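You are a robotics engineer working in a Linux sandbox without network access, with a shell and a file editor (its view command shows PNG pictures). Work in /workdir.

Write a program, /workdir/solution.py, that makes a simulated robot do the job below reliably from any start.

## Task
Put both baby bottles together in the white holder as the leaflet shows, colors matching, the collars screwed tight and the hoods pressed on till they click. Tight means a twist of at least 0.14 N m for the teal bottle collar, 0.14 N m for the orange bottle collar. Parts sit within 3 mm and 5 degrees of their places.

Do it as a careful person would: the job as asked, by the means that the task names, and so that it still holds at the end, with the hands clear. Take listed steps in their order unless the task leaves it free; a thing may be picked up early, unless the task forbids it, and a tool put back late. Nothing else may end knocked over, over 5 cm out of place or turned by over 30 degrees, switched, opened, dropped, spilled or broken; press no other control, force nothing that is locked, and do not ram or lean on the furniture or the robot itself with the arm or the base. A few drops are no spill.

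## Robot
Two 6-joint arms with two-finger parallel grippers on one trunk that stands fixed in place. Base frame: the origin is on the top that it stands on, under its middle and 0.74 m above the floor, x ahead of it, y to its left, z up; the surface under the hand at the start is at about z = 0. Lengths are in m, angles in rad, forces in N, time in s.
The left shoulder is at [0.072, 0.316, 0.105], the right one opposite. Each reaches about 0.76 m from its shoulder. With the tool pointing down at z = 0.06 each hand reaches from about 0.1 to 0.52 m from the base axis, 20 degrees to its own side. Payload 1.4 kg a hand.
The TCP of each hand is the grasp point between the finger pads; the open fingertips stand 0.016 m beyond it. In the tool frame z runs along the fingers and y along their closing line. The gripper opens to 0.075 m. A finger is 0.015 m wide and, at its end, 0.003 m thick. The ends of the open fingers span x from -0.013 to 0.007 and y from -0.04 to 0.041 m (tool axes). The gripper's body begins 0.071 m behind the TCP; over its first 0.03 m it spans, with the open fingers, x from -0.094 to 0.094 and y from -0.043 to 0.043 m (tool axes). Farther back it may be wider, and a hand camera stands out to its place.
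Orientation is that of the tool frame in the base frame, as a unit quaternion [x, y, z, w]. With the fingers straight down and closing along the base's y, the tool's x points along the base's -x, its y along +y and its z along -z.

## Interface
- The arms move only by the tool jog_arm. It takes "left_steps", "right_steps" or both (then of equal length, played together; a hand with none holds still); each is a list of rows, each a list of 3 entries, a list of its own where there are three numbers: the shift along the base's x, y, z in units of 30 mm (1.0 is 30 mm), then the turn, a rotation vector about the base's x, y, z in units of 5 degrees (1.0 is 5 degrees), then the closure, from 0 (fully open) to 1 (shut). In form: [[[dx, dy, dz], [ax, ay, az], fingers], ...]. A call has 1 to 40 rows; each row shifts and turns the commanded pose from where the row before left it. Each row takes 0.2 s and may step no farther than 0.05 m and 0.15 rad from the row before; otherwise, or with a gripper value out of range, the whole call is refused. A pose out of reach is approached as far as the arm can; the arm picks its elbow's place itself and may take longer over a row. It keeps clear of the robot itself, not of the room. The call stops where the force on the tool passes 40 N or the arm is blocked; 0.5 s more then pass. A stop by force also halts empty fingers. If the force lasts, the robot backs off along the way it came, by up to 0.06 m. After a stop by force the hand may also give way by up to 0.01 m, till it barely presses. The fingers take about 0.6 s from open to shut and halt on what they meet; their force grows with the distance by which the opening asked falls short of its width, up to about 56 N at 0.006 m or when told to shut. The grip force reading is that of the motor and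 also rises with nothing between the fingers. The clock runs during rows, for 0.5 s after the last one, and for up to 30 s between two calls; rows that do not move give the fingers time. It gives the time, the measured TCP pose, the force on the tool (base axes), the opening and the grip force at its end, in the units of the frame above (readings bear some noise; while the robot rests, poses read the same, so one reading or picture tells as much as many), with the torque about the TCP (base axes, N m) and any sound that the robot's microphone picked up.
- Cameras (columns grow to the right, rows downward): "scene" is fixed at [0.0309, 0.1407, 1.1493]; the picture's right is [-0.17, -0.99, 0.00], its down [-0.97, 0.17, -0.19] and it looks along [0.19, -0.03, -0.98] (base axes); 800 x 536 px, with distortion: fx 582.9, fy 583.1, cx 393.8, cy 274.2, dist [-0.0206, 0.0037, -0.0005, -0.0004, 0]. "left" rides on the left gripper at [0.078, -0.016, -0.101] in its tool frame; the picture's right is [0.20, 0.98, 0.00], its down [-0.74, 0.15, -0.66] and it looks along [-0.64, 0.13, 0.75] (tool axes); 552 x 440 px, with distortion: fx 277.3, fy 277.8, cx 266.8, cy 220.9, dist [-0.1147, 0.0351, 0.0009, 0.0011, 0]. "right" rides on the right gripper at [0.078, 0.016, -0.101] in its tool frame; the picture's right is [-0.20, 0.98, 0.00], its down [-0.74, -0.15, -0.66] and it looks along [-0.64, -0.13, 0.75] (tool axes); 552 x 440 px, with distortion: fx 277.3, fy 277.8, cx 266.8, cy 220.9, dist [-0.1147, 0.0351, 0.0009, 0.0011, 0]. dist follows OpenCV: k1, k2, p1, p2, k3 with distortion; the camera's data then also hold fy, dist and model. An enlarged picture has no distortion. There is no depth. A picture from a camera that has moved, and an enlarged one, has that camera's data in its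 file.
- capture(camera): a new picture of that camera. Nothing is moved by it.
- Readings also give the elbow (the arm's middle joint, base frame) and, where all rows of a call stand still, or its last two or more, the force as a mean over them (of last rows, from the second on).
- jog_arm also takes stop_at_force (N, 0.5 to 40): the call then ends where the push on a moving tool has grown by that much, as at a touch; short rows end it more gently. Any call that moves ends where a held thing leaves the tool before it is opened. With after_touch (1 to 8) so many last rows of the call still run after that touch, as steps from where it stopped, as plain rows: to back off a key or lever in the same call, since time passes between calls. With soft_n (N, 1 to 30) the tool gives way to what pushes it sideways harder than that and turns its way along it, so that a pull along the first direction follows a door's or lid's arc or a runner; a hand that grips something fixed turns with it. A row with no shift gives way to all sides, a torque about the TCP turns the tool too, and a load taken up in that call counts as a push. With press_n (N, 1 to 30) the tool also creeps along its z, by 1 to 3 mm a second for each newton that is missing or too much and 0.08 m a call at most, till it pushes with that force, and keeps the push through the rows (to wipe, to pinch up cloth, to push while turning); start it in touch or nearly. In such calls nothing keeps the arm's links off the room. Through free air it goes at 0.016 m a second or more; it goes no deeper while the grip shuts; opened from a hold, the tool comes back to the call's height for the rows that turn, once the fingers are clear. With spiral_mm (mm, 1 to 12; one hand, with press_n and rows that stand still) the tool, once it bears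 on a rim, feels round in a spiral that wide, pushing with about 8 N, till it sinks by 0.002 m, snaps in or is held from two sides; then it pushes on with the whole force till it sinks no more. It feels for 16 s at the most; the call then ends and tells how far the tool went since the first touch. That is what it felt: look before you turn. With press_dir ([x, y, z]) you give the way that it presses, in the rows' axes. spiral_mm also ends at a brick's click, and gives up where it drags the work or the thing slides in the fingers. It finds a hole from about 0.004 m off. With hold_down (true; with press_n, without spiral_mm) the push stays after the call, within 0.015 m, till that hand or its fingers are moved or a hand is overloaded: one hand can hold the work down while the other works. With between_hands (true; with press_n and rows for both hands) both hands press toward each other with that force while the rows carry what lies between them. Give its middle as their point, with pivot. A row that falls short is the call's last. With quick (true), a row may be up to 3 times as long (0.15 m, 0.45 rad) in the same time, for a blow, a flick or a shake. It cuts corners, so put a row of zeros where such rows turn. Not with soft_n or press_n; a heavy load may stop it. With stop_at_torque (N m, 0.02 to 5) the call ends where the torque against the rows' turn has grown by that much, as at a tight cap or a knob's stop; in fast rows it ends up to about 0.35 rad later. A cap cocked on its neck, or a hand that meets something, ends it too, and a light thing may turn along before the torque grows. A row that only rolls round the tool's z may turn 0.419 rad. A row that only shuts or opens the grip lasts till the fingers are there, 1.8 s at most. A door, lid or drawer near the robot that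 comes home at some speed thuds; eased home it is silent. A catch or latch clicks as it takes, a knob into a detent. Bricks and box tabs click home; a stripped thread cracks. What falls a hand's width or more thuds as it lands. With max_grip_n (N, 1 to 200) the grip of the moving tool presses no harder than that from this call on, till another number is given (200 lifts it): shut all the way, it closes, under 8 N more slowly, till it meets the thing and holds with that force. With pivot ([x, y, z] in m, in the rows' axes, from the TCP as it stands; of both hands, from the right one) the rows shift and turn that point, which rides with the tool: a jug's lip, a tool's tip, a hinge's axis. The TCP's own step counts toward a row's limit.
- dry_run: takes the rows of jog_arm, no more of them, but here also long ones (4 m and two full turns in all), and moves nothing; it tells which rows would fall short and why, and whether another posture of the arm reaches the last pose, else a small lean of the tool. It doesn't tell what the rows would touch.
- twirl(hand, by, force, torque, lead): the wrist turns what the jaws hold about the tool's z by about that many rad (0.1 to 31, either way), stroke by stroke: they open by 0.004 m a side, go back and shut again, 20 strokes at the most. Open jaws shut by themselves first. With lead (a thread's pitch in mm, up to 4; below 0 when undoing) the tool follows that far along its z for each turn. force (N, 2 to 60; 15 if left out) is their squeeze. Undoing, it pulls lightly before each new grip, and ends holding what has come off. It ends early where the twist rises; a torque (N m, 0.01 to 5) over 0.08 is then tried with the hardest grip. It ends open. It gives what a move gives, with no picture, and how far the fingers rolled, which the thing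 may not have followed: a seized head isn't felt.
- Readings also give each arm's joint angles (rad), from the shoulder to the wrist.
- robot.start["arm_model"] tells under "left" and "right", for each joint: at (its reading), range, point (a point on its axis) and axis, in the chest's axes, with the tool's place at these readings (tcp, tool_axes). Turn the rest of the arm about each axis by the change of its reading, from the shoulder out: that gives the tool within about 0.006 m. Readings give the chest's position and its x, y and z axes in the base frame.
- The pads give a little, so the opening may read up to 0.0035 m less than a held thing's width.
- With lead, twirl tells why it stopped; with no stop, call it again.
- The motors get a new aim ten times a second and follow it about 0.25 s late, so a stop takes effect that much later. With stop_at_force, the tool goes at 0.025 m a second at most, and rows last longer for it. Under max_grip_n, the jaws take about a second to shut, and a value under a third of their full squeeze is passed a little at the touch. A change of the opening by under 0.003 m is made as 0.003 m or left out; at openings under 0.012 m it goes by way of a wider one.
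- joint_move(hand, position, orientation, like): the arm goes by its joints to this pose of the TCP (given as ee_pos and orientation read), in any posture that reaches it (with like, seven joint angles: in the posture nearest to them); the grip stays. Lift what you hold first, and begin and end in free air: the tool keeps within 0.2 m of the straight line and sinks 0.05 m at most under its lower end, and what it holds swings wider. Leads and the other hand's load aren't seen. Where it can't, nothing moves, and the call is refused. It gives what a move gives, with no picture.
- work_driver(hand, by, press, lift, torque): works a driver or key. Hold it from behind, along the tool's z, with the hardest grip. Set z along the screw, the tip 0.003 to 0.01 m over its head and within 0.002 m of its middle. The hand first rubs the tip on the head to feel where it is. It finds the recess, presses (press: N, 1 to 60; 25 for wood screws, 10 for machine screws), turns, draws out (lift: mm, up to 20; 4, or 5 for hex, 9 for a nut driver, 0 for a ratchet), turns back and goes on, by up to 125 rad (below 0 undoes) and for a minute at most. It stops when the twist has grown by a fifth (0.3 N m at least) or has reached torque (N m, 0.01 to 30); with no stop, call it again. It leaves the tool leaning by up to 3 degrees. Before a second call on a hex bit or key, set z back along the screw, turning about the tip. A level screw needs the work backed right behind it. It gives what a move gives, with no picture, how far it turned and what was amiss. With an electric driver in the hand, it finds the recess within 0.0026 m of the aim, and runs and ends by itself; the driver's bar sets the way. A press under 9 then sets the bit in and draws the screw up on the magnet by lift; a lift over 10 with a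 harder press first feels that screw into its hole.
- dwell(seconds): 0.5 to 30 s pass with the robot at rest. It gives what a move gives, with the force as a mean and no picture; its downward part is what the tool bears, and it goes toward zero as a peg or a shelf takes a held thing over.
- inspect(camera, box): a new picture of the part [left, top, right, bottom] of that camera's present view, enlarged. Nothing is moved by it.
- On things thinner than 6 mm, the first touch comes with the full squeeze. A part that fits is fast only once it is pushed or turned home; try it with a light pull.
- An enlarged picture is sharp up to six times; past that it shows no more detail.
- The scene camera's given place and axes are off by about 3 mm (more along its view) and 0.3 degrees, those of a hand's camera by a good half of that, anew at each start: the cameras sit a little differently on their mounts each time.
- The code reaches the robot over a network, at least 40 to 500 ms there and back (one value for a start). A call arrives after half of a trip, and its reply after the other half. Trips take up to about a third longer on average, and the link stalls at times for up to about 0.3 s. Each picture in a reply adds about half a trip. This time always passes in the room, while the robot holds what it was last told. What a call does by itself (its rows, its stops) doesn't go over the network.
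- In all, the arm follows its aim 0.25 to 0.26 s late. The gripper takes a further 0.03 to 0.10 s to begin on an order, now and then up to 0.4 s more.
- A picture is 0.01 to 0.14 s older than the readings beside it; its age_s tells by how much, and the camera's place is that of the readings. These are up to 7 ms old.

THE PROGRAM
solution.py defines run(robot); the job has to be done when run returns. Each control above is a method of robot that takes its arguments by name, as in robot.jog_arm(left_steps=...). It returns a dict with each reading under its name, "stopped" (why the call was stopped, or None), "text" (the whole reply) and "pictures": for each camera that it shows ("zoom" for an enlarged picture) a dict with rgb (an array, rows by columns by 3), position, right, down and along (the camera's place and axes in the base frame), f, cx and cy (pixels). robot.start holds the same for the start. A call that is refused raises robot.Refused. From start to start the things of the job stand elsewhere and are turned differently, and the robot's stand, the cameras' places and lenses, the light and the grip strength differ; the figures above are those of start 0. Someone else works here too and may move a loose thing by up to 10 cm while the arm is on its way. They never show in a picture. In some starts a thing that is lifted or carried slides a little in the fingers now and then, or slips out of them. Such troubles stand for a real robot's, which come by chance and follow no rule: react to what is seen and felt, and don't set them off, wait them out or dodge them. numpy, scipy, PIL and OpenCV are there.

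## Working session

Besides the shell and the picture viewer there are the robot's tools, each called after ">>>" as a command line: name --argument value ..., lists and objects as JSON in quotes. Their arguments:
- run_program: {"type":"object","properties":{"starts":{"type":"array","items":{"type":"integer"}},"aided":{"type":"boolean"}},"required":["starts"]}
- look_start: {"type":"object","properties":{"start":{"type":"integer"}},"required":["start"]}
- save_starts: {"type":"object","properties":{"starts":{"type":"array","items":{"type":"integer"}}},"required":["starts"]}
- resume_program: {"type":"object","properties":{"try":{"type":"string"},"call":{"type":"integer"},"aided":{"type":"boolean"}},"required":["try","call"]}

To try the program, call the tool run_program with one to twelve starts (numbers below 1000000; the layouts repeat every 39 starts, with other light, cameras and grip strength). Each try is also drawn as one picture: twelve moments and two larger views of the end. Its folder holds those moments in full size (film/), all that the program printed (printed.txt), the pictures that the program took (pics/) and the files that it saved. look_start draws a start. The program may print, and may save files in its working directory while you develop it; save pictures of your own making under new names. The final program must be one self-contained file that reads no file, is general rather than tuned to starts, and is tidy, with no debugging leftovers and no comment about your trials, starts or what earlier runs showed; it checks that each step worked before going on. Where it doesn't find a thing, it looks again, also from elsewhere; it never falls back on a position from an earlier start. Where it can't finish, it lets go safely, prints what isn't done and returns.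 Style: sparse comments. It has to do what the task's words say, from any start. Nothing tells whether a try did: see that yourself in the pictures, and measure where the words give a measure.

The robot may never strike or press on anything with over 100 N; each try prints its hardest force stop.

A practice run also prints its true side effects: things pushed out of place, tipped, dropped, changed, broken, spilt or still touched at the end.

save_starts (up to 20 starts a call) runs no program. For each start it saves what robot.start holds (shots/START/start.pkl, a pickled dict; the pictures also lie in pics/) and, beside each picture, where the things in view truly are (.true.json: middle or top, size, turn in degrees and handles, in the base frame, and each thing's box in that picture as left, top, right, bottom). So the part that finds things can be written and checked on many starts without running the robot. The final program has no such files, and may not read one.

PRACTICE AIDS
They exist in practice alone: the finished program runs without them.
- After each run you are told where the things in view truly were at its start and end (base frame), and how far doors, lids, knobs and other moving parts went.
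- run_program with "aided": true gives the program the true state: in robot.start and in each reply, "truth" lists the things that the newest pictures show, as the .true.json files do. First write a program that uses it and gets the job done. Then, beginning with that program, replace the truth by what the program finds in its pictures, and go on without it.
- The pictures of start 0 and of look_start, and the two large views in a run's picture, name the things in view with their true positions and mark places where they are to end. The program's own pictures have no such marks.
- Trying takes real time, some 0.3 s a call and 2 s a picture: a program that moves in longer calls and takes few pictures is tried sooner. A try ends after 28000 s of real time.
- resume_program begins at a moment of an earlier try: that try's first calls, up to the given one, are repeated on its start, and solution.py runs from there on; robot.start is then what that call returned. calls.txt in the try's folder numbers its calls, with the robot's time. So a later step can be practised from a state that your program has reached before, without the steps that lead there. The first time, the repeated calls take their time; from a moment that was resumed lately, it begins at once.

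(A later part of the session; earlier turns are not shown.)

```bash
cd /workdir && cat src/arm.py src/rig.py
```

```text
def adjoint(T):
    R, (x, y, z) = T[:3, :3], T[:3, 3]
    A = np.zeros((6, 6))
    A[:3, :3] = A[3:, 3:] = R
    A[:3, 3:] = np.array([[0, -z, y], [z, 0, -x], [-y, x, 0]]) @ R
    return A


def shifted(T, d):
    return pose(T[..., :3, :3], T[..., :3, 3] + d)


def lifted(T, z):
    return shifted(T, np.multiply.outer(z, UP))


def standing(p):
    return pose(np.eye(3), p)


def gap(A, B):
    return np.linalg.norm(A[:3, 3] - B[:3, 3]), np.linalg.norm(rotvec(A[:3, :3] @ B[:3, :3].T))


class Block:
    """A box or a round post (half sizes r, r, h) to keep clear of."""

    def __init__(self, T, half, round=False):
        self.T, self.half, self.round = T, np.asarray(half, float), round
        self.back, self.reach = inv(T), np.linalg.norm(self.half)

    def corners(self):
        return carry(self.T, np.mgrid[-1:2:2, -1:2:2, -1:2:2].reshape(3, -1).T * self.half)

    def distance(self, P):
        L = np.abs(carry(self.back, P))
        if self.round:
            d = np.stack([np.hypot(L[..., 0], L[..., 1]) - self.half[0], L[..., 2] - self.half[2]], -1)
        else:
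            d = L - self.half
        return np.linalg.norm(np.maximum(d, 0), axis=-1) + np.minimum(d.max(-1), 0)


def post(x, y, r, top):
    return Block(standing([x, y, 0]), [r, r, top], True)


def rod(a, b, r):
    a, b = np.asarray(a, float), np.asarray(b, float)
    return Block(pose(frame_along(b - a), (a + b) / 2), [r, r, np.linalg.norm(b - a) / 2], True)


def frame_along(z):
    """Axes with the given z and a level y."""
    z = unit(z)
    y = np.cross(UP, z) if abs(z[2]) < 0.8 else np.cross(z, [1, 0, 0])
    return np.stack([np.cross(unit(y), z), unit(y), z], 1)


# Balls (x, y beyond the pad, z, radius) that cover a finger, and the rest of the hand.
FINGER = np.array([(3.5, 1.5, 12.5, 3.5), (-3, 1.5, 12.5, 3.5), (3, 2, 5, 4), (-4, 2, 5, 4), (-10, 2, 4, 4),
                   (2, 3, -4, 5), (-8, 3, -4, 5), (-17, 3, -6, 5), (0, 6, -16, 7), (-14, 6, -16, 7), (-28, 6, -20, 7),
                   (-3, 9, -30, 10), (-22, 9, -30, 10), (-42, 9, -35, 10), (-6, 14, -48, 14), (-32, 14, -48, 14),
                   (-58, 14, -50, 14), (-82, 14, -57, 13)]) / 1000
PALM = np.array([(x, y, -76, 16) for x in (-7, -32, -57, -82) for y in (-29, 0, 29)] +
                [(-44, 0, -108, 34), (-44, 0, -140, 33), (-44, 0, -175, 32), (-85, 0, -98, 20)]) / 1000
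STALK = np.array([(0, 3, -117, 12), (22, 7, -116, 12), (44, 11, -114, 12), (64, 14, -112, 12), (87, 17, -110, 22)]) / 1000
FIXTURES = [post(0, 0, 0.057, 0.13), rod([0, 0, 0.1], [-0.2, 0, 0.55], 0.035)]
FIXTURES += [post(0.06, y, 0.052, 0.15) for y in (-0.3, 0.3)] + [Block(standing([0.06, y, 0]), [0.038, 0.102, 0.022]) for y in (-0.3, 0.3)]
TRUNK = np.vstack([np.linspace([0, 0, 0.05, 0.05], [-0.2, 0, 0.55, 0.035], 20)]
                  + [np.linspace([0.06, y, 0.03, 0.042], [0.06, y, 0.115, 0.052], 4) for y in (-0.3, 0.3)])
HOME = np.array([-0.7, -0.5, 1.5, 1.2, 1.57, 0])


class Arm:
    """One arm, with a model of how its true pose differs from its readings."""
    DEG, STIFF = np.pi / 180, np.array([330, 330, 330, 12, 12, 12])
    MEAN = np.r_[0, 0, 0, np.array([0, -0.5, 0, 0, 0, 0, 0, 0, 0, 0.16, 0.16, 0.5, 0.5]) * DEG]
    SIGMA = np.r_[0.006, 0.006, 0.005, np.array([0.5, 0.8, 0.4, 0.7, 0.8, 1.0, 2.5, 3, 2.5, 0.06, 0.08, 0.4, 0.6]) * DEG]

    def __init__(self, side):
        self.side, self.kin = side, Kin(side)
        self.error = self.MEAN.copy()
        self.closure, self.opening, self.aim, self.failed = 0.0, 0.075, None, []
        shoulder, elbow = self.kin.chain(HOME)[0][1:3]
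        self.parked = rod(shoulder, elbow + 0.25 * (elbow - shoulder), 0.045 + APART)

    def sag(self, q, error):
        P, A, R, p = self.kin.chain(q)
        masses = [(1.2, (P[..., 1, :] + P[..., 2, :]) / 2), (1.0, (P[..., 2, :] + P[..., 3, :]) / 2),
                  (0.45, (P[..., 3, :] + P[..., 4, :]) / 2), (1.0, p + R @ [-0.042, 0, -0.113])]
        dq = np.zeros(np.shape(q)) + error[6:12]
        for j in range(1, 5):
            moment = sum(m * (c - P[..., j, :]) for m, c in masses[j - 1:])
            dq[..., j] += error[11 + j] * 9.81 * np.sum(A[..., j, :] * np.cross(UP, moment), -1)
        return dq

    def footing(self, error):
        return standing(self.kin.base) @ twist(error[:6]) @ standing(-self.kin.base)

    def true(self, q, error=None):
        error = self.error if error is None else error
        return self.footing(error) @ self.kin.fk(q + self.sag(q, error))

    def solve(self, T):
        """Joint readings that truly put the tool at T (..., 4, 4), and their margin to limits and singularities."""
        T = inv(self.footing(self.error)) @ T
        true, margin = self.kin.ik(T[..., :3, :3], T[..., :3, 3])
        q = true - self.sag(true - self.error[6:12], self.error)
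        return q, np.where(margin < -0.2, margin, self.freedom(q))

    def trust(self, T):
        """Weights that fall for tool poses close to aims at which something has gone wrong."""
        return 0.3 ** sum((np.abs((T - bad) * [1, 1, 1, 12]).max((-1, -2)) < 0.4 for bad in self.failed), np.zeros(T.shape[:-2]))

    def levers(self, q):
        """Torque on each joint from a newton that pushes the tool upward."""
        P, A, _, p = self.kin.chain(q)
        return np.cross(A, p[..., None, :] - P)[..., 2]

    def leaning(self, q, force):
        """The aim at which the soft joints, held at q, push down with that force."""
        return q - force * self.levers(q) / self.STIFF

    def freedom(self, q):
        P = self.kin.chain(q)[0]
        out = np.sum((P[..., 4, :2] - P[..., 0, :2]) * unit(P[..., 1, :2] - P[..., 0, :2]), -1)
        lo, hi = np.maximum(self.kin.LO, [-2.2, -9, 0.5, -9, 0.25, -9]), np.minimum(self.kin.HI, [2.2, 9, 9, 9, 2.89, 9])
        return np.minimum(np.minimum(q - lo, hi - q).min(-1), (out - 0.06) * 4)

    def hand_balls(self, opening):
        fingers = FINGER + [0, opening / 2, 0, 0]
        return np.vstack([fingers, fingers * [1, -1, 1, 1], PALM, STALK * [1, self.kin.s, 1, 1]])

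    def balls(self, q, opening=None, load=None):
        """Centres (..., n, 3) and radii of balls that cover the links, the hand and a load (balls in tool axes)."""
        P, A, R, p = self.kin.chain(q + self.sag(q, self.error))
        sh, el, w4, w5 = (P[..., i, :] for i in range(1, 5))
        knee = el + 0.045 * np.cross(unit(w4 - el), A[..., 1, :])
        links = [(sh + (el - sh) * t, 0.045) for t in (0.25, 0.5, 0.75)] + [(el, 0.055), (knee, 0.05)]
        links += [(knee + (w4 - knee) * t, 0.04) for t in (0.2, 0.4, 0.6, 0.8)]
        links += [(w4, 0.047), (w5 - 0.055 * self.kin.s * A[..., 4, :], 0.045)]
        hand = self.hand_balls(self.opening if opening is None else opening)
        if load is not None:
            hand = np.vstack([hand, load])
        C = np.concatenate([np.stack([c for c, _ in links], -2), p[..., None, :] + hand[:, :3] @ np.swapaxes(R, -1, -2)], -2)
        return carry(self.footing(self.error), C), np.r_[[r for _, r in links], hand[:, 3]]


LINKS = 11
SHY, APART = 0.012, 0.025  # The controller keeps the hand this far from the robot's body, and the arms from each other.


def clearance(arm, Q, blocks, other=None, opening=None, load=None, tips=1, floor=0.0):
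    """Least distance, up to 0.05 m, of the arm at each of Q (n, 6) from the blocks, the table and both arms."""
    C, r = arm.balls(Q, opening, load)
    D = C[..., 2] - r - floor
    D[:, :3] = 0.05
    fingers = np.s_[:, LINKS:LINKS + 2 * len(FINGER)]
    D[fingers] = D[fingers] * tips + 0.004 * (tips - 1)
    D = np.minimum(D, 0.05)
    for b in blocks + FIXTURES:
        R = r + SHY * (b in FIXTURES) * (np.arange(len(r)) >= LINKS)
        near = np.linalg.norm(C - b.T[:3, 3], axis=-1) < b.reach + R + 0.05
        if np.allclose(b.T[:2, 3], arm.kin.base[:2]):
            near[:, :4] = False
        if near.any():
            D[near] = np.minimum(D[near], b.distance(C[near]) - np.broadcast_to(R, near.shape)[near])
    D = D.min(1)
    free = np.r_[LINKS:LINKS + 2 * len(FINGER) + 12, LINKS + 2 * len(FINGER) + len(PALM):len(r)]
    own = np.linalg.norm(C[:, free, None] - C[:, None, :9], axis=-1) - r[free, None] - r[:9]
    D = np.minimum(D, own.min((1, 2)) + 0.004)
    if other is not None:
        O, s = other
        for c, radius in zip(O, s):
            near = np.linalg.norm(C[:, [3, 7, 9, LINKS]] - c, axis=-1).min(1) < 0.3
            if near.any():
                D[near] = np.minimum(D[near], (np.linalg.norm(C[near] - c, axis=-1) - r).min(1) - radius - APART)
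    return D


LEVER = np.array([0.45, 0.45, 0.4, 0.27, 0.2, 0.13])


def between(a, b, step=0.02):
    n = int(np.linalg.norm((b - a) * LEVER) / step) + 1
    return a + (b - a) * np.linspace(0, 1, n + 1)[:, None]


def find_route(arm, start, goal, room, rng, margin, slope):
    """Joint waypoints from start to goal that keep the margin, or gain it at that slope from a tight end; None if there are none."""
    ends = np.array([start, goal])
    tight, cramped = room(ends) - 0.003, arm.freedom(ends) - 0.01

    def ok(Q):
        away = np.linalg.norm((Q[:, None] - ends) * LEVER, axis=-1)
        need = np.minimum(margin, (tight + slope * np.maximum(away - 0.02, 0)).min(1))
        return (room(Q) >= need) & (arm.freedom(Q) >= np.minimum(0.02, (cramped + 0.2 * away).min(1)))

    def clear(a, b):
        return ok(between(a, b)).all()

    def grow(tree, target):
        i = int(np.argmin(np.linalg.norm((np.array([q for q, _ in tree]) - target) * LEVER, axis=1)))
        Q = between(tree[i][0], target)
        good = ok(Q)
        n = len(Q) if good.all() else int(np.argmin(good))
        for k in sorted({*range(5, n, 5), n - 1} if n > 1 else ()):
            tree.append((Q[k], i))
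            i = len(tree) - 1
        return n == len(Q), n > 1

    def trace(tree):
        i, out = len(tree) - 1, []
        while i is not None:
            out.append(tree[i][0])
            i = tree[i][1]
        return out

    if clear(start, goal):
        return [start, goal]
    trees = [[(start, None)], [(goal, None)]]
    for i in range(500):
        a, b = trees[i % 2], trees[1 - i % 2]
        target = start + (goal - start) * rng.uniform(0, 1) + rng.normal(0, 0.2 + i / 400, 6) - [0, 0.25, 0.25, 0, 0, 0]
        if grow(a, np.clip(target, arm.kin.LO, arm.kin.HI))[1] and grow(b, a[-1][0])[0]:
            path = trace(trees[0])[::-1] + trace(trees[1])
            out, k = [start], 0
            while k < len(path) - 1:
                k = next((j for j in range(len(path) - 1, k + 1, -1) if clear(path[k], path[j])), k + 1)
                out.append(path[k])
            return out
    return None


class Trouble(Exception):
    """A step did not work out."""


def blend(A, B, t):
    t = np.asarray(t, float)[:, None]
    return pose(rot(t * rotvec(B[:3, :3] @ A[:3, :3].T)) @ A[:3, :3], A[:3, 3] + t * (B[:3, 3] - A[:3, 3]))


def steps(poses):
    return np.diff(poses[:, :3, 3], axis=0), rotvec(poses[1:, :3, :3] @ np.swapaxes(poses[:-1, :3, :3], 1, 2))


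def shaded(eye, balls, P):
    """Which of the points the balls hide from the eye."""
    C, d = balls[:, :3] - eye, P - eye
    t = np.clip(d @ C.T / np.sum(d * d, 1)[:, None], 0, 1)
    return (np.linalg.norm(t[..., None] * d[:, None] - C, axis=-1) < balls[:, 3]).any(1)


class Rig:
    """The robot with what is known of the room: moves in true coordinates, and looks."""

    def __init__(self, robot):
        self.robot, self.now, self.rng = robot, robot.start, np.random.default_rng(0)
        self.arms = {side: Arm(side) for side in ('left', 'right')}
        self.lens = {name: View(robot.start['pictures'][name]) for name in ('left', 'right', 'scene')}
        mounts = {side: inv(self.reading(arm)) @ self.lens[side].T for side, arm in self.arms.items()}
        self.cal = Calibration(self.arms, dict(mounts, scene=self.lens['scene'].T))
        self.stacks = [Stack('orange', ORANGE, 'short', Holder.HOLE, 90), Stack('teal', TEAL, 'tall', -Holder.HOLE, 140)]
        self.parts = [part for stack in self.stacks for part in stack.parts]
        self.others, self.heard, self.holder_found, self.moving = [], '', False, True
        self.whites = {name: [] for name in self.lens}

    def call(self, control, **arguments):
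        reply = getattr(self.robot, control)(**arguments)
        self.now, self.heard = {**self.now, **reply}, self.heard + str(reply.get('heard', ''))
        for side, arm in self.arms.items():
            arm.opening = self.now[side + '_opening']
        return reply

    def reading(self, arm):
        return pose(Rot.from_quat(self.now[arm.side + '_orientation']).as_matrix(), self.now[arm.side + '_ee_pos'])

    def joints(self, arm, T=None):
        T = self.reading(arm) if T is None else T
        return arm.kin.ik(T[:3, :3], T[:3, 3])[0]

    def tool(self, arm):
        return arm.true(self.joints(arm))

    def partner(self, arm):
        return self.arms['left' if arm.side == 'right' else 'right']

    def where(self, part):
        return part.T if part.hand is None else self.tool(part.hand) @ part.T

    def held(self, arm):
        return next((part for part in self.parts if part.hand is arm), None)

    def missing(self):
        return [part for part in self.parts if part.T is None]

    def loose_parts(self):
        return [part for part in self.parts if part.T is not None and part.hand is None and not part.seated]

    def arm_for(self, spot):
        return self.arms['left' if spot[1] > 0 else 'right']

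    def holder_block(self):
        return Block(lifted(self.cal.holder(), 0.016), [0.102, 0.05, 0.016])

    def blocks(self, skip=()):
        out = self.others + [self.holder_block()] * self.holder_found
        return out + [b for p in self.parts if p.T is not None and p.hand is None and p not in skip for b in p.blocks()]

    def load(self, arm):
        if part := self.held(arm):
            return np.c_[carry(part.T, part.balls()[:, :3]), part.balls()[:, 3]]

    def room(self, arm, floor=0.0):
        """Clearance of the arm's postures; parts that have not been found may stand anywhere."""
        other, floor = self.partner(arm), max([floor] + [part.shape.height for part in self.missing()])
        blocks, load, balls = self.blocks(), self.load(arm), other.balls(self.joints(other), load=self.load(other))
        return lambda Q: clearance(arm, Q, blocks, balls, None, load, floor=floor)

    def jog(self, arm, shifts, turns, **options):
        rows = [[(s / 0.03).tolist(), (np.degrees(t) / 5).tolist(), arm.closure] for s, t in zip(shifts, turns)]
        for i in range(0, len(rows), 40):
            self.moving = True
            if stopped := self.call('jog_arm', **{arm.side + '_steps': rows[i:i + 40]}, **options)['stopped']:
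                if 'left the tool' in stopped and self.held(arm):
                    self.dropped(self.held(arm))
                return stopped

    def dropped(self, part):
        part.lose(self.where(part))
        raise Trouble(f'the {part.name} slipped out')

    def follow(self, arm, Q, speed=1.0, **options):
        """Run through finely spaced joint readings, easing in and out; gives the reason of a stop."""
        shifts, turns = steps(arm.kin.fk(Q))
        size = np.maximum(np.linalg.norm(shifts, axis=1) / 0.04, np.linalg.norm(turns, axis=1) / 0.12) / speed
        along = np.r_[0, np.cumsum(size + 1e-9)]
        n = int(along[-1]) + 1 + 2 * (along[-1] > 1)
        pace = np.r_[0, np.cumsum(np.minimum(np.minimum(np.arange(n), np.arange(n)[::-1]) + 1, 3))]
        Q = np.stack([np.interp(pace / pace[-1] * along[-1], along, q) for q in Q.T], 1)
        shifts, turns = steps(arm.kin.fk(Q))
        if max(np.linalg.norm(shifts, axis=1).max() / 0.049, np.linalg.norm(turns, axis=1).max() / 0.148) > 1:
            return self.follow(arm, Q, speed * 0.85, **options)
        return self.jog(arm, shifts, turns, **options)

    def glide(self, arm, poses, speed=0.4, **options):
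        """Take the tool from where it is through true poses."""
        Q, margin = arm.solve(poses)
        if margin.min() < -0.15 or np.abs(np.diff(Q, axis=0)).max(initial=0) > 0.6:
            raise Trouble('the way is out of reach')
        return self.follow(arm, np.vstack([self.joints(arm), Q[1:]]), speed, **options)

    def line(self, arm, T, speed=0.4, **options):
        return self.glide(arm, blend(self.tool(arm), T, np.linspace(0, 1, 16)), speed, **options)

    def settle(self, arm, T, within=0.0006):
        for _ in range(3):
            far, turned = gap(self.tool(arm), T)
            if far < within and turned < 0.01:
                return
            self.line(arm, T)

    def lower(self, arm, T):
        """Go down to T by short moves; false, with the push taken back, where something holds the tool up."""
        start = self.tool(arm)
        aims = blend(start, T, np.linspace(0, 1, int(gap(start, T)[0] / 0.008) + 2))
        lag = 0.0
        for aim in aims[1:]:
            self.line(arm, lifted(aim, lag), 0.2)
            lag = self.tool(arm)[2, 3] - aim[2, 3]
            if lag > 0.005:
                self.line(arm, lifted(self.tool(arm), lag))
                return False
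        return True

    def withdraw(self, arm, need):
        """Go straight up if the hand or its load has less room than that."""
        Q, free = arm.solve(lifted(self.tool(arm), np.arange(0, 0.17, 0.01)))
        Q = Q[:max(np.argmin(np.r_[free, -1] > -0.05), 1)]
        clear = self.room(arm)(Q)
        if clear[0] < min(need, clear.max()):
            self.follow(arm, Q[:np.argmax(np.minimum(clear, need + 0.006)) + 1], 0.4)

    def travel(self, arm, goal, margin=0.025, speed=1.0, floor=0.0, within=0.015):
        """Go to the joint readings round all obstacles; where the way is tight, more slowly and with less room."""
        need, slope = -0.003, 0.25
        for _ in range(3):
            if np.abs(self.joints(arm) - goal).max() < 0.01:
                return
            self.withdraw(arm, need)
            path = find_route(arm, self.joints(arm), goal, self.room(arm, floor), self.rng, margin, slope)
            if path is None:
                need, margin, slope, speed = 0.015, 0.7 * margin, 0.3 * slope, min(speed, 0.5)
                continue
            Q = np.vstack([between(a, b, 0.01) for a, b in zip(path, path[1:])])
            if stopped := self.follow(arm, Q, speed):
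                raise Trouble(f'stopped on the way ({stopped})')
            if np.linalg.norm((self.joints(arm) - goal) * LEVER) < within:
                return
        raise Trouble('the arm does not get there')

    def fingers(self, arm, opening, force=200):
        arm.closure = float(np.clip(1 - opening / 0.075, 0, 1))
        self.jog(arm, np.zeros((1, 3)), np.zeros((1, 3)), max_grip_n=force)
        for _ in range(5 if force < 12 else 0):
            before = arm.opening
            self.call('dwell', seconds=0.7)
            if before - arm.opening < 0.0004:
                break

    def frame(self, camera, points, margin):
        """The part of the camera's picture that shows the points."""
        arm, lens = self.arms.get(camera), self.lens[camera]
        C = carry(inv(self.cal.camera(camera, arm and self.joints(arm))), points)
        C = C[C[:, 2] > 0.03]
        if len(C):
            uv, pad = lens.distort(lens.pixel(C)), margin * lens.f / C[:, 2:]
            lo, hi = np.maximum((uv - pad).min(0), 0), np.minimum((uv + pad).max(0), [lens.w, lens.h])
            return [*map(int, lo), *map(int, hi)] if (hi - lo).min() > 20 else None

    def picture(self, camera, box=None):
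        """A picture, or its enlarged part, with the camera's calibrated pose."""
        if self.moving:
            self.call('dwell', seconds=0.6)
            self.moving = False
        arm = self.arms.get(camera)
        if box:
            view = View(self.call('inspect', camera=camera, box=box)['pictures']['zoom'])
        else:
            view = View(self.call('capture', camera=camera)['pictures'][camera])
        view.name, view.q = camera, arm and self.joints(arm, view.T @ inv(self.cal.mounts[camera]))
        view.T = self.cal.camera(camera, view.q)
        view.white = np.median(self.whites[camera]) if self.whites[camera] else None
        return view

    def body(self, camera, q=None, pad=0.0):
        """Balls that cover what the camera may see of the robot."""
        balls = [TRUNK]
        for side, arm in self.arms.items():
            cover = np.c_[arm.balls(q if side == camera and q is not None else self.joints(arm))]
            balls.append(cover[:-len(STALK)] + [0, 0, 0, pad / 5] if side == camera else cover + [0, 0, 0, pad])
        return np.vstack(balls)

    def hidden(self, camera, eye, target=None, q=None):
        """A test for points that the robot or other things hide from the eye."""
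        balls = self.body(camera, q)
        solids = [(p.shape, inv(self.where(p))) for p in self.parts if p.T is not None and not (target and p in target.members)]
        if self.holder_found and target is not None:
            solids.append((Holder(), inv(self.cal.holder())))

        def test(P):
            out = shaded(eye, balls, P)
            for shape, back in solids:
                out |= shape.hides(carry(back, eye), carry(back, P), 0.985, 0.0005)
            return out
        return test

    def fit(self, view, shape, T, cov, target=None):
        return Fit(view, shape, T, cov, self.hidden(view.name, view.T[:3, 3], target), self.rng)

    def see_holder(self, view, strict):
        """Refine the calibration; false if the holder is not there, None if too little of its place is in view."""
        fit = self.fit(view, Holder(), *self.cal.prior(view.name, view.q))
        least, shown = (0.8, 0.45) if strict else (0.6 + max(0.3 - fit.seen, 0), 0.1)
        good = fit.quality > least and fit.seen > shown and self.cal.update(view.name, view.q, fit.T, fit.info)
        view.T = self.cal.camera(view.name, view.q)
        if good and strict:
            self.whites[view.name].append(view.redness(carry(self.cal.holder(), np.linspace([0, -0.035, Holder.TOP], [0, 0.035, Holder.TOP], 9))))
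        return bool(good) if good or fit.seen > 0.3 else None

    def see(self, view, body, wide, least=0.45):
        """Refine the pose of a part or stack, which may have moved within the wide covariance; tells as see_holder does."""
        if body.hand is None:
            frame, doubt, (depth, lean) = np.eye(4), 2 * self.cal.doubt(view.name, view.q), (0.001, 0.7)
        else:
            frame, doubt, (depth, lean) = body.hand.true(view.q), spread(0.5, 0.5, 0.5, 0.15, 0.15, 0.15), body.vague
        T = inv(view.T) @ frame @ body.T
        near, wide = body.cov + seen_from(T, doubt), body.cov + wide + seen_from(T, doubt)
        fit = self.fit(view, body.looks(), T, near, body)
        if fit.quality < 0.9:
            other = self.fit(view, body.looks(), T, wide, body)
            if other.quality > max(fit.quality + 0.05, 0.35 + 0.015 * other.surprise) and other.seen > 0.7 * fit.seen:
                fit = other
        if fit.quality < least or fit.seen < 0.2:
            return False if fit.seen > 0.3 else None
        ray, noise = unit(inv(T)[:3, 3] - body.level * UP), spread(0.4, 0.4, 0.4, lean, lean, lean)
        noise[:3, :3] += np.outer(ray, ray) * depth ** 2
        stayed, moved = (fit.tempered(prior, seen_from(standing(-body.level * UP), noise)) for prior in (near, wide))
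        _, T, body.cov = moved if moved[0] > stayed[0] + 1.5 else stayed
        body.T = T = inv(frame) @ view.T @ T
        if body.hand is None:
            body.rest(T)
            body.cov = seen_from(inv(T) @ body.T, body.cov)
        return True

    def close_up(self, camera, bodies, margin=0.012):
        return self.picture(camera, self.frame(camera, np.vstack([carry(self.where(b), b.outline()) for b in bodies]), margin))

    def look_at_holder(self, camera, margin=0.012, strict=False):
        return self.see_holder(self.picture(camera, self.frame(camera, self.holder_corners(), margin)), strict)

    def holder_corners(self):
        return carry(self.cal.holder(), [[x, y, Holder.TOP] for x in (-0.1, 0.1) for y in (-0.05, 0.05)])

    def glances(self, arm, middle, near, far):
        """Random postures from which the hand's camera looks down on a point: how far off its centre, joints, camera's place."""
        Q = self.rng.uniform([-1.8, -1.2, 0.6, -0.3, 0.5, -1.95], [1.8, 1.5, 2.6, 1.45, 2.64, 1.95], (20000, 6))
        Q[:, 0] += arm.kin.s * np.arctan2(*(middle - arm.kin.base)[1::-1])
        tools = arm.true(Q)
        eyes = tools @ self.cal.mounts[arm.side]
        rays = middle - eyes[:, :3, 3]
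        (u, v, w), length = np.einsum('nij,ni->jn', eyes[:, :3, :3], unit(rays)), np.linalg.norm(rays, axis=1)
        good = (abs(u) < 0.65 * w) & (abs(v + 0.1 * w) < 0.45 * w) & (length > near) & (length < far) & (rays[:, 2] < -0.5 * length)
        return np.c_[np.hypot(u, 1.5 * (v + 0.27)), Q, eyes[:, :3, 3]][good & (arm.freedom(Q) > 0.08) & (tools[:, 2, 2] < -0.2)]

    def viewpoints(self, arm, points, near, far, target=None, floor=0.0):
        """Free postures from which the hand's camera sees the points, and the camera's places."""
        found = np.vstack([self.glances(arm, points.mean(0), near, far) for _ in range(5)])
        _, Q, eyes = np.split(found[np.argsort(found[:, 0])][:800], [1, 7], 1)
        clear = np.flatnonzero(self.room(arm, floor)(Q) > 0.025)[:80] if len(Q) else []
        clear = [i for i in clear if self.hidden(arm.side, eyes[i], target, Q[i])(points).mean() < 0.3]
        return Q[clear], eyes[clear]

    def calibrate(self, arm, views=6):
        """Look at the holder from well spread postures, above all parts, to learn the arm's true geometry."""
        points, floor = carry(self.cal.holder(), Holder().edges(UP)[::6, :3]), max(p.shape.height for p in self.parts)
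        Q, used, good = self.viewpoints(arm, points, 0.22, 0.45, floor=floor)[0], [], 0
        while len(Q) > len(used) and good < views and len(used) < good + 4:
            novelty = np.min([np.linalg.norm((Q - q) * [1, 1, 1, 1, 1, 0.5], axis=1) for q in used or [self.joints(arm)]], 0)
            used.append(Q[np.argmax(novelty if used else -novelty)])
            self.travel(arm, used[-1], 0.03, floor=floor)
            good += bool(self.look_at_holder(arm.side, 0.012 if good else 0.045, True))
        return good >= 3
```

```bash
cd /workdir && cat src/job.py
```

```text
class Hands(Planner):
    """Takes parts, keeps track of them in the fingers and sets them down."""

    def spot(self, arm, part):
        """Find a loose part where it was thought to be."""
        wide = loose(part.T, 7, 5, 8, 7)
        if self.see(self.close_up(arm.side, [part], 0.025), part, wide):
            return
        part.refute()
        raise Trouble(f'the {part.name} is not where it was')

    def take(self, arm, part, lean):
        self.park(self.partner(arm))
        self.fingers(arm, part.span)
        for attempt in range(3):
            score, tools = self.ways_to_take(arm, part, lean)
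            if score.max() < 0:
                raise Trouble(f'no way to grip the {part.name}')
            near = np.array([gap(T, self.tool(arm))[1] for T in tools]) * min(attempt, 1)
            tool, rise = tools[np.argmax(np.where(score > 0, score - near, -9))], part.headroom(part.T)
            arm.aim, (far, turned) = tool, gap(lifted(tool, rise), self.tool(arm))
            if attempt and far < 0.015 and turned < 0.2:
                break
            self.travel(arm, arm.solve(lifted(tool, rise))[0], floor=carry(part.T, part.outline())[:, 2].max())
            self.spot(arm, part)
        if not self.check_table():
            raise Trouble('a part has been moved')
        self.line(arm, lifted(tool, rise))
        self.line(arm, lifted(tool, 0.016))
        if not self.lower(arm, tool):
            raise Trouble(f'the fingers do not get round the {part.name}')
        self.settle(arm, tool, 0.001)
        self.fingers(arm, 0, part.hold.squeeze)
        if not -0.006 - 1.3 * part.hold.give < arm.opening - part.width < 0.005:
            part.cov = loose(part.T, 6, 2, 10, 3)
            raise Trouble(f'missed the {part.name}')
        self.attach(arm, part)
        self.line(arm, lifted(self.tool(arm), rise))
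        self.watch(arm, part)

    def attach(self, arm, part):
        """The fingers centre the part and square its axis to the closing line."""
        part.hand, part.T, part.cov = arm, inv(self.tool(arm)) @ part.T, part.spread(4, 4, 4, 12, 8)
        if not part.hold.aside:
            middle, z = carry(part.T, part.level * UP) * [1, 0, 1], unit(part.T[:3, 2] * [1, 0, 1])
            part.T = pose(np.stack([np.cross([0, 1, 0], z), [0, 1, 0], z], 1), middle - part.level * z)
            part.cov = part.spread(1.2, 0.5, 1.2, 0.7, 1.5)

    def watch(self, arm, part, view=None):
        """Make sure of the held part, which may have slid in the fingers."""
        if arm.opening < 0.005:
            self.dropped(part)
        view = view or self.close_up(arm.side, [part], 0.02)
        part.cov = part.cov + part.spread(0.4, 0.1, 0.4, 0.2, 0.7)
        roll = 1.5 + 800 * part.hold.give
        if not any(self.see(view, part, part.spread(mm, 0.7, mm, roll, 2 * mm), least) for mm, least in ((4, 0.6), (10, 0.35))):
            raise Trouble(f'the {part.name} does not show in the fingers')

    def bring(self, arm, part, seat):
        """Carry the held part to hang above the seat; gives its axes there."""
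        self.park(self.partner(arm))
        score, poses = self.ways_to_put(arm, part, seat, inv(part.T))
        if score.max() < 0:
            raise Trouble(f'no way to set the {part.name} down')
        T = poses[np.argmax(score)]
        arm.aim = T @ inv(part.T)
        self.travel(arm, arm.solve(lifted(arm.aim, seat.rise))[0], speed=0.7)
        return T[:3, :3]

    def let_go(self, arm, part):
        if arm.opening < 0.005:
            self.dropped(part)
        part.rest(self.where(part))
        part.cov = loose(part.T, 3, 1.5, 4, 2)
        self.fingers(arm, part.span)
        self.line(arm, lifted(self.tool(arm), part.headroom(part.T)))

    def set_down(self, arm, part, T):
        """Leave the held part on the table at T."""
        axes = self.bring(arm, part, Seat(T, 0.03))
        self.watch(arm, part)
        self.line(arm, pose(axes, T[:3, 3] + 0.018 * UP) @ inv(part.T))
        self.lower(arm, pose(axes, T[:3, 3] + 0.001 * UP) @ inv(part.T))
        self.let_go(arm, part)

    def set_aside(self, arm, part):
        """Leave the held part at a free spot nearby, standing if that can be done."""
        options, here = [], self.where(part)[:3, 3]
        for k, R in enumerate(part.rests() + [self.where(part)[:3, :3]]):
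            for T in self.free_spots(part, R)[:40]:
                score = self.ways_to_put(arm, part, Seat(T, 0.03), inv(part.T))[0].max()
                if score > 0:
                    options.append((score - 2 * k - np.linalg.norm(T[:3, 3] - here), T))
        if not options:
            raise Trouble(f'no room for the {part.name}')
        T = max(options, key=lambda o: o[0])[1]
        axes = self.bring(arm, part, Seat(T, 0.03))
        self.lower(arm, pose(axes, T[:3, 3] + 0.001 * UP) @ inv(part.T))
        self.let_go(arm, part)


class Job(Hands):
    # Heights above its place at which a part is first lined up, looked at again and let go.
    APPROACH = {'bottle': (0.045, 0.034, 0.001), 'vent': (None, 0.035, 0.011), 'teat': (0.025, 0.014, 0.001),
                'collar': (0.06, 0.022, 0.0), 'hood': (0.055, 0.02, 0.0)}
    TIGHT, PATIENCE = 0.2, 20

    def seat(self, part, stack):
        if not stack.members:
            stack.T = self.cal.holder() @ standing([stack.x, 0, stack.FLOOR])
        return Seat(stack.above(stack.height(part)), self.APPROACH[part.kind][0] or part.shape.height + 0.005, stack.members)

    def see_stack(self, view, stack):
        stack.steady()
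        return self.see(view, stack, loose(stack.T, 4, 1, 0, 1), 0.33)

    def line_up(self, arm, part, stack):
        """Look at the held part and at its place."""
        view = self.close_up(arm.side, [part] + [stack] * bool(stack.members), 0.02)
        self.watch(arm, part, view)
        there = self.see_stack(view, stack) if stack.members else None
        for camera in (arm.side, 'scene'):
            if there is None:
                self.cal.loosen(1)
                there = self.look_at_holder(camera)
        if there is False:
            self.astray = True
            raise Trouble(f'the place of the {part.name} is not where it was')
        if part.kind == 'collar' and self.see(view, stack.top(), stack.top().spread(3, 3, 3, 5, 5), 0.4) is False:
            stack.take_off()
            raise Trouble(f'the teat is gone from the {stack.colour} bottle')

    def agrees(self, part, T, within, degrees):
        miss = carry(self.where(part), part.level * UP) - carry(T, part.level * UP)
        return np.hypot(*miss[:2]) < within and abs(miss[2]) < 0.7 * within and self.where(part)[2, 2] > np.cos(np.radians(degrees))

    def place(self, arm, part, stack):
        _, near, drop = self.APPROACH[part.kind]
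        axes = self.bring(arm, part, self.seat(part, stack))
        tool = lambda z, x=0, y=0: pose(axes, self.seat(part, stack).T[:3, 3] + axes @ [x, y, z]) @ inv(part.T)
        self.line_up(arm, part, stack)
        self.line(arm, tool(self.seat(part, stack).rise - 0.004))
        for aside in 0.002 * np.array([[0, 0], [1, 0], [-1, 0], [0, 1], [0, -1]]):
            self.line(arm, tool(near))
            self.line_up(arm, part, stack)
            self.settle(arm, tool(near - 0.003, *aside), 0.001)
            if self.lower(arm, tool(drop, *aside)):
                self.see(self.close_up(arm.side, [part], 0.02), part, part.spread(4, 0.7, 4, 1.5, 12), 0.6)
                if self.agrees(part, lifted(self.seat(part, stack).T, drop), 0.005, 3 if part.kind == 'collar' else 6):
                    return self.let_go(arm, part)
            part.cov = part.cov + part.spread(1.5, 0.3, 1.5, 0.7, 4)
        self.line(arm, tool(self.seat(part, stack).rise))
        raise Trouble(f'the {part.name} does not go down')

    def sits(self, arm, part, stack):
        """Whether the part is seen to be in its place, from where the hand is or from elsewhere; a hood's click tells the rest."""
        limits = (0.02, 10) if part.kind == 'hood' else (0.0045, 4.5)
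        for attempt in range(3):
            part.T, part.cov = self.seat(part, stack).T, part.spread(1.2, 1.2, 0.7, 1, 1)
            if attempt:
                Q, _ = self.viewpoints(arm, carry(part.T, part.outline()[-28:]), 0.16, 0.3, part)
                if len(Q):
                    self.travel(arm, self.rng.choice(Q))
            view = self.close_up(arm.side, [part, stack] if stack.members else [part], 0.02)
            if stack.members and self.see_stack(view, stack):
                part.T = self.seat(part, stack).T
            if self.see(view, part, part.spread(4, 4, 5, 9, 9)):
                if self.agrees(part, self.seat(part, stack).T, *limits):
                    return True
                if attempt:
                    return False
        part.lose(part.T)
        return False

    def mount(self, step):
        """Put one part of this step in its place, the one that is easiest to get there."""
        options, self.heard = [], ''
        pairs = [(p, s) for s in self.stacks if len(s.members) == step for p in self.parts if p.name == s.parts[step].name and not p.seated]
        for part, stack in pairs:
            if part.T is None and self.sits(self.arm_for(self.cal.holder()[:3, 3]), part, stack):
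                return stack.add(part)
        for part, stack in pairs:
            if part.T is not None and not any(plan.score > 0.9 for plan, _, _ in options):
                options.append((self.plan(part, self.seat(part, stack)), part, stack))
        if not options:
            self.forget()
            raise Trouble(f'a {self.stacks[0].parts[step].kind} is not to be found')
        plan, part, stack = max(options, key=lambda o: o[0].score)
        if not (arm := plan.arm):
            part.refute()
            raise Trouble(f'no way to get the {part.name} to its place')
        part.use(plan.hold)
        self.take(arm, part, plan.lean)
        if plan.relay is not None:
            return self.set_down(arm, part, plan.relay)
        self.place(arm, part, stack)
        if not self.sits(arm, part, stack):
            raise Trouble(f'the {part.name} does not sit right')
        stack.add(part)

    def straddle(self, arm, stack, grip):
        """Bring the open fingers round the stack's top; grip gives their pose from the stack as last seen."""
        self.park(self.partner(arm))
        self.fingers(arm, 0.075)
        arm.aim = grip()
        hovers = lifted(arm.aim, 0.04) @ pose(rot(np.arange(0, 0.7, 0.1)[:, None] * [0, -1, 0]), np.zeros(3))
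        Q, free = arm.solve(hovers)
        self.travel(arm, Q[np.argmax(np.minimum(free, 0.08))])
        if not self.see_stack(self.close_up(arm.side, [stack], 0.02), stack):
            self.astray = True
            raise Trouble(f'the {stack.colour} bottle does not show')
        self.line(arm, lifted(grip(), 0.003))
        self.settle(arm, grip(), 0.001)
        return hovers[np.argmax(np.minimum(free, 0.08))]

    def clamp(self, arm, part, force):
        self.fingers(arm, 0, force)
        return abs(arm.opening - part.width) < 0.006

    def stroke(self, arm, part, poses, push):
        """Grip the part and turn it through the poses while pushing it down; gives the twist felt at the end."""
        self.settle(arm, poses[0], 0.0015)
        if not self.clamp(arm, part, min(2 * push + 8, 52)):
            raise Trouble(f'missed the {part.name}')
        Q = arm.solve(poses)[0]
        pressed = arm.leaning(Q, push)
        stopped = self.follow(arm, np.array([Q[0], pressed[0]]), 0.2) or self.follow(arm, pressed, 0.75)
        twist = self.now[arm.side + '_torque'][2]
        if not stopped:
            self.follow(arm, np.array([pressed[-1], Q[-1]]), 0.2)
        self.fingers(arm, 0.075)
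        if stopped:
            raise Trouble(f'stopped while turning the {part.name} ({stopped})')
        return twist

    def sunk(self, arm, stack, part):
        """How far the part is seen to lie below the height at which it was set on the stack."""
        view = self.close_up(arm.side, [stack], 0.02)
        stack.members[part] = z = stack.height(part) - stack.TRAVEL / 2
        stack.steady()
        part.cov = part.spread(2, 2, 3, 1, 1)
        if self.see(view, part, part.spread(4, 4, 5, 3, 3)):
            return stack.FLOOR + z + stack.TRAVEL / 2 - part.T[2, 3]

    def screw(self, stack):
        """Turn the collar stroke by stroke. Pressed onto the holder the bottle holds still, and it slips before the thread can strip."""
        collar = stack.top()
        frame = lambda turned: stack.above(stack.height(collar) - 0.006 - min(turned * stack.PITCH / (2 * np.pi), stack.TRAVEL))
        arm, lean, headings = self.sweep(stack, collar, frame(7))
        poses = lambda: np.array([frame(stack.turned + headings[0] - h) @ collar.grasp(h, lean) for h in headings])
        middle, twists, push = len(headings) // 2, [], 14
        hover = self.straddle(arm, stack, lambda: poses()[middle])
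        self.glide(arm, poses()[middle::-1], 0.9)
        while True:
            twists.append(self.stroke(arm, collar, poses(), push))
            stack.turned += headings[0] - headings[-1]
            if stack.turned < 10 or stack.running is None:
                stack.running = min(np.median(twists), 0.15)
            tight = stack.turned > 11 and twists[-1] - stack.running > self.TIGHT
            if tight or stack.turned > 36:
                break
            push = min(push + 4 * (stack.turned > 11.5), 30)
            self.glide(arm, poses()[::-1], 1.0)
        self.glide(arm, poses()[:middle - 1:-1], 0.9)
        self.line(arm, hover)
        sunk = self.sunk(arm, stack, collar)
        stack.members[collar] = stack.height(collar) - stack.TRAVEL
        stack.steady()
        if max(twists) - stack.running < 0.15 or sunk is not None and sunk < 0.002:
            stack.turned = 0.0
            raise Trouble(f'the {collar.name} does not screw down tight')
        stack.fast.add(collar)

    def press(self, stack):
        """Grip the hood and push it down harder and harder till it clicks."""
        hood = stack.top()
        arm, lean, heading = self.stiffest(stack, hood)
        hover = self.straddle(arm, stack, lambda: stack.above(stack.height(hood)) @ hood.grasp(heading, lean))
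        if not self.clamp(arm, hood, 48):
            stack.take_off()
            raise Trouble(f'the {hood.name} is gone from its bottle')
        aim = q = self.joints(arm)
        for force in range(10, 60, 5):
            if 'snap' in self.heard or self.now[arm.side + '_force'][2] > 35:
                break
            last, aim = aim, arm.leaning(q, force)
            if self.follow(arm, np.array([last, aim]), 0.2):
                aim = self.joints(arm)
                break
        self.follow(arm, np.array([aim, self.joints(arm)]), 0.2)
        self.fingers(arm, 0.075)
        self.line(arm, hover)
        if 'snap' not in self.heard:
            raise Trouble(f'the {hood.name} does not click')
        stack.members[hood] -= 0.0015
        stack.fast.add(hood)

    def advance(self):
        """Do the next thing that the leaflet shows; false when there is none."""
        for arm in self.arms.values():
            arm.aim = None
        for stack in self.stacks:
            for part in list(stack.members)[-1:]:
                if part.kind in ('collar', 'hood') and part not in stack.fast:
                    (self.screw if part.kind == 'collar' else self.press)(stack)
                    return True
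        step = min(len(stack.members) for stack in self.stacks)
        if step < 5:
            self.mount(step)
        return step < 5

    def free_hands(self):
        for arm in self.arms.values():
            part = self.held(arm)
            if part and arm.opening > 0.005:
                self.set_aside(arm, part)
            elif part:
                part.lose(self.where(part))
            self.fingers(arm, 0.075)

    def undone(self):
        out = []
        for stack in self.stacks:
            out += [f'the {part.name} is not on the {stack.colour} side' for part in stack.parts[len(stack.members):]]
            out += [f'the {part.name} is not fast' for part in stack.members if part.kind in ('collar', 'hood') and part not in stack.fast]
        return out

    def retire(self):
        for _ in range(3):
            try:
                self.free_hands()
                return self.park()
            except Exception as trouble:
                print('Trouble:', trouble)

    def work(self):
        for _ in range(self.PATIENCE):
            try:
                if self.astray:
                    self.check_holder()
                self.free_hands()
                self.survey()
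                while self.advance():
                    pass
                break
            except Exception as trouble:
                print('Trouble:', trouble)
                for arm in self.arms.values():
                    arm.failed, arm.aim = arm.failed + [arm.aim] * (arm.aim is not None), None
        self.retire()
        print('Not done: ' + '; '.join(self.undone()) if self.undone() else 'Both bottles are together.')


def run(robot):
    Job(robot).work()
```

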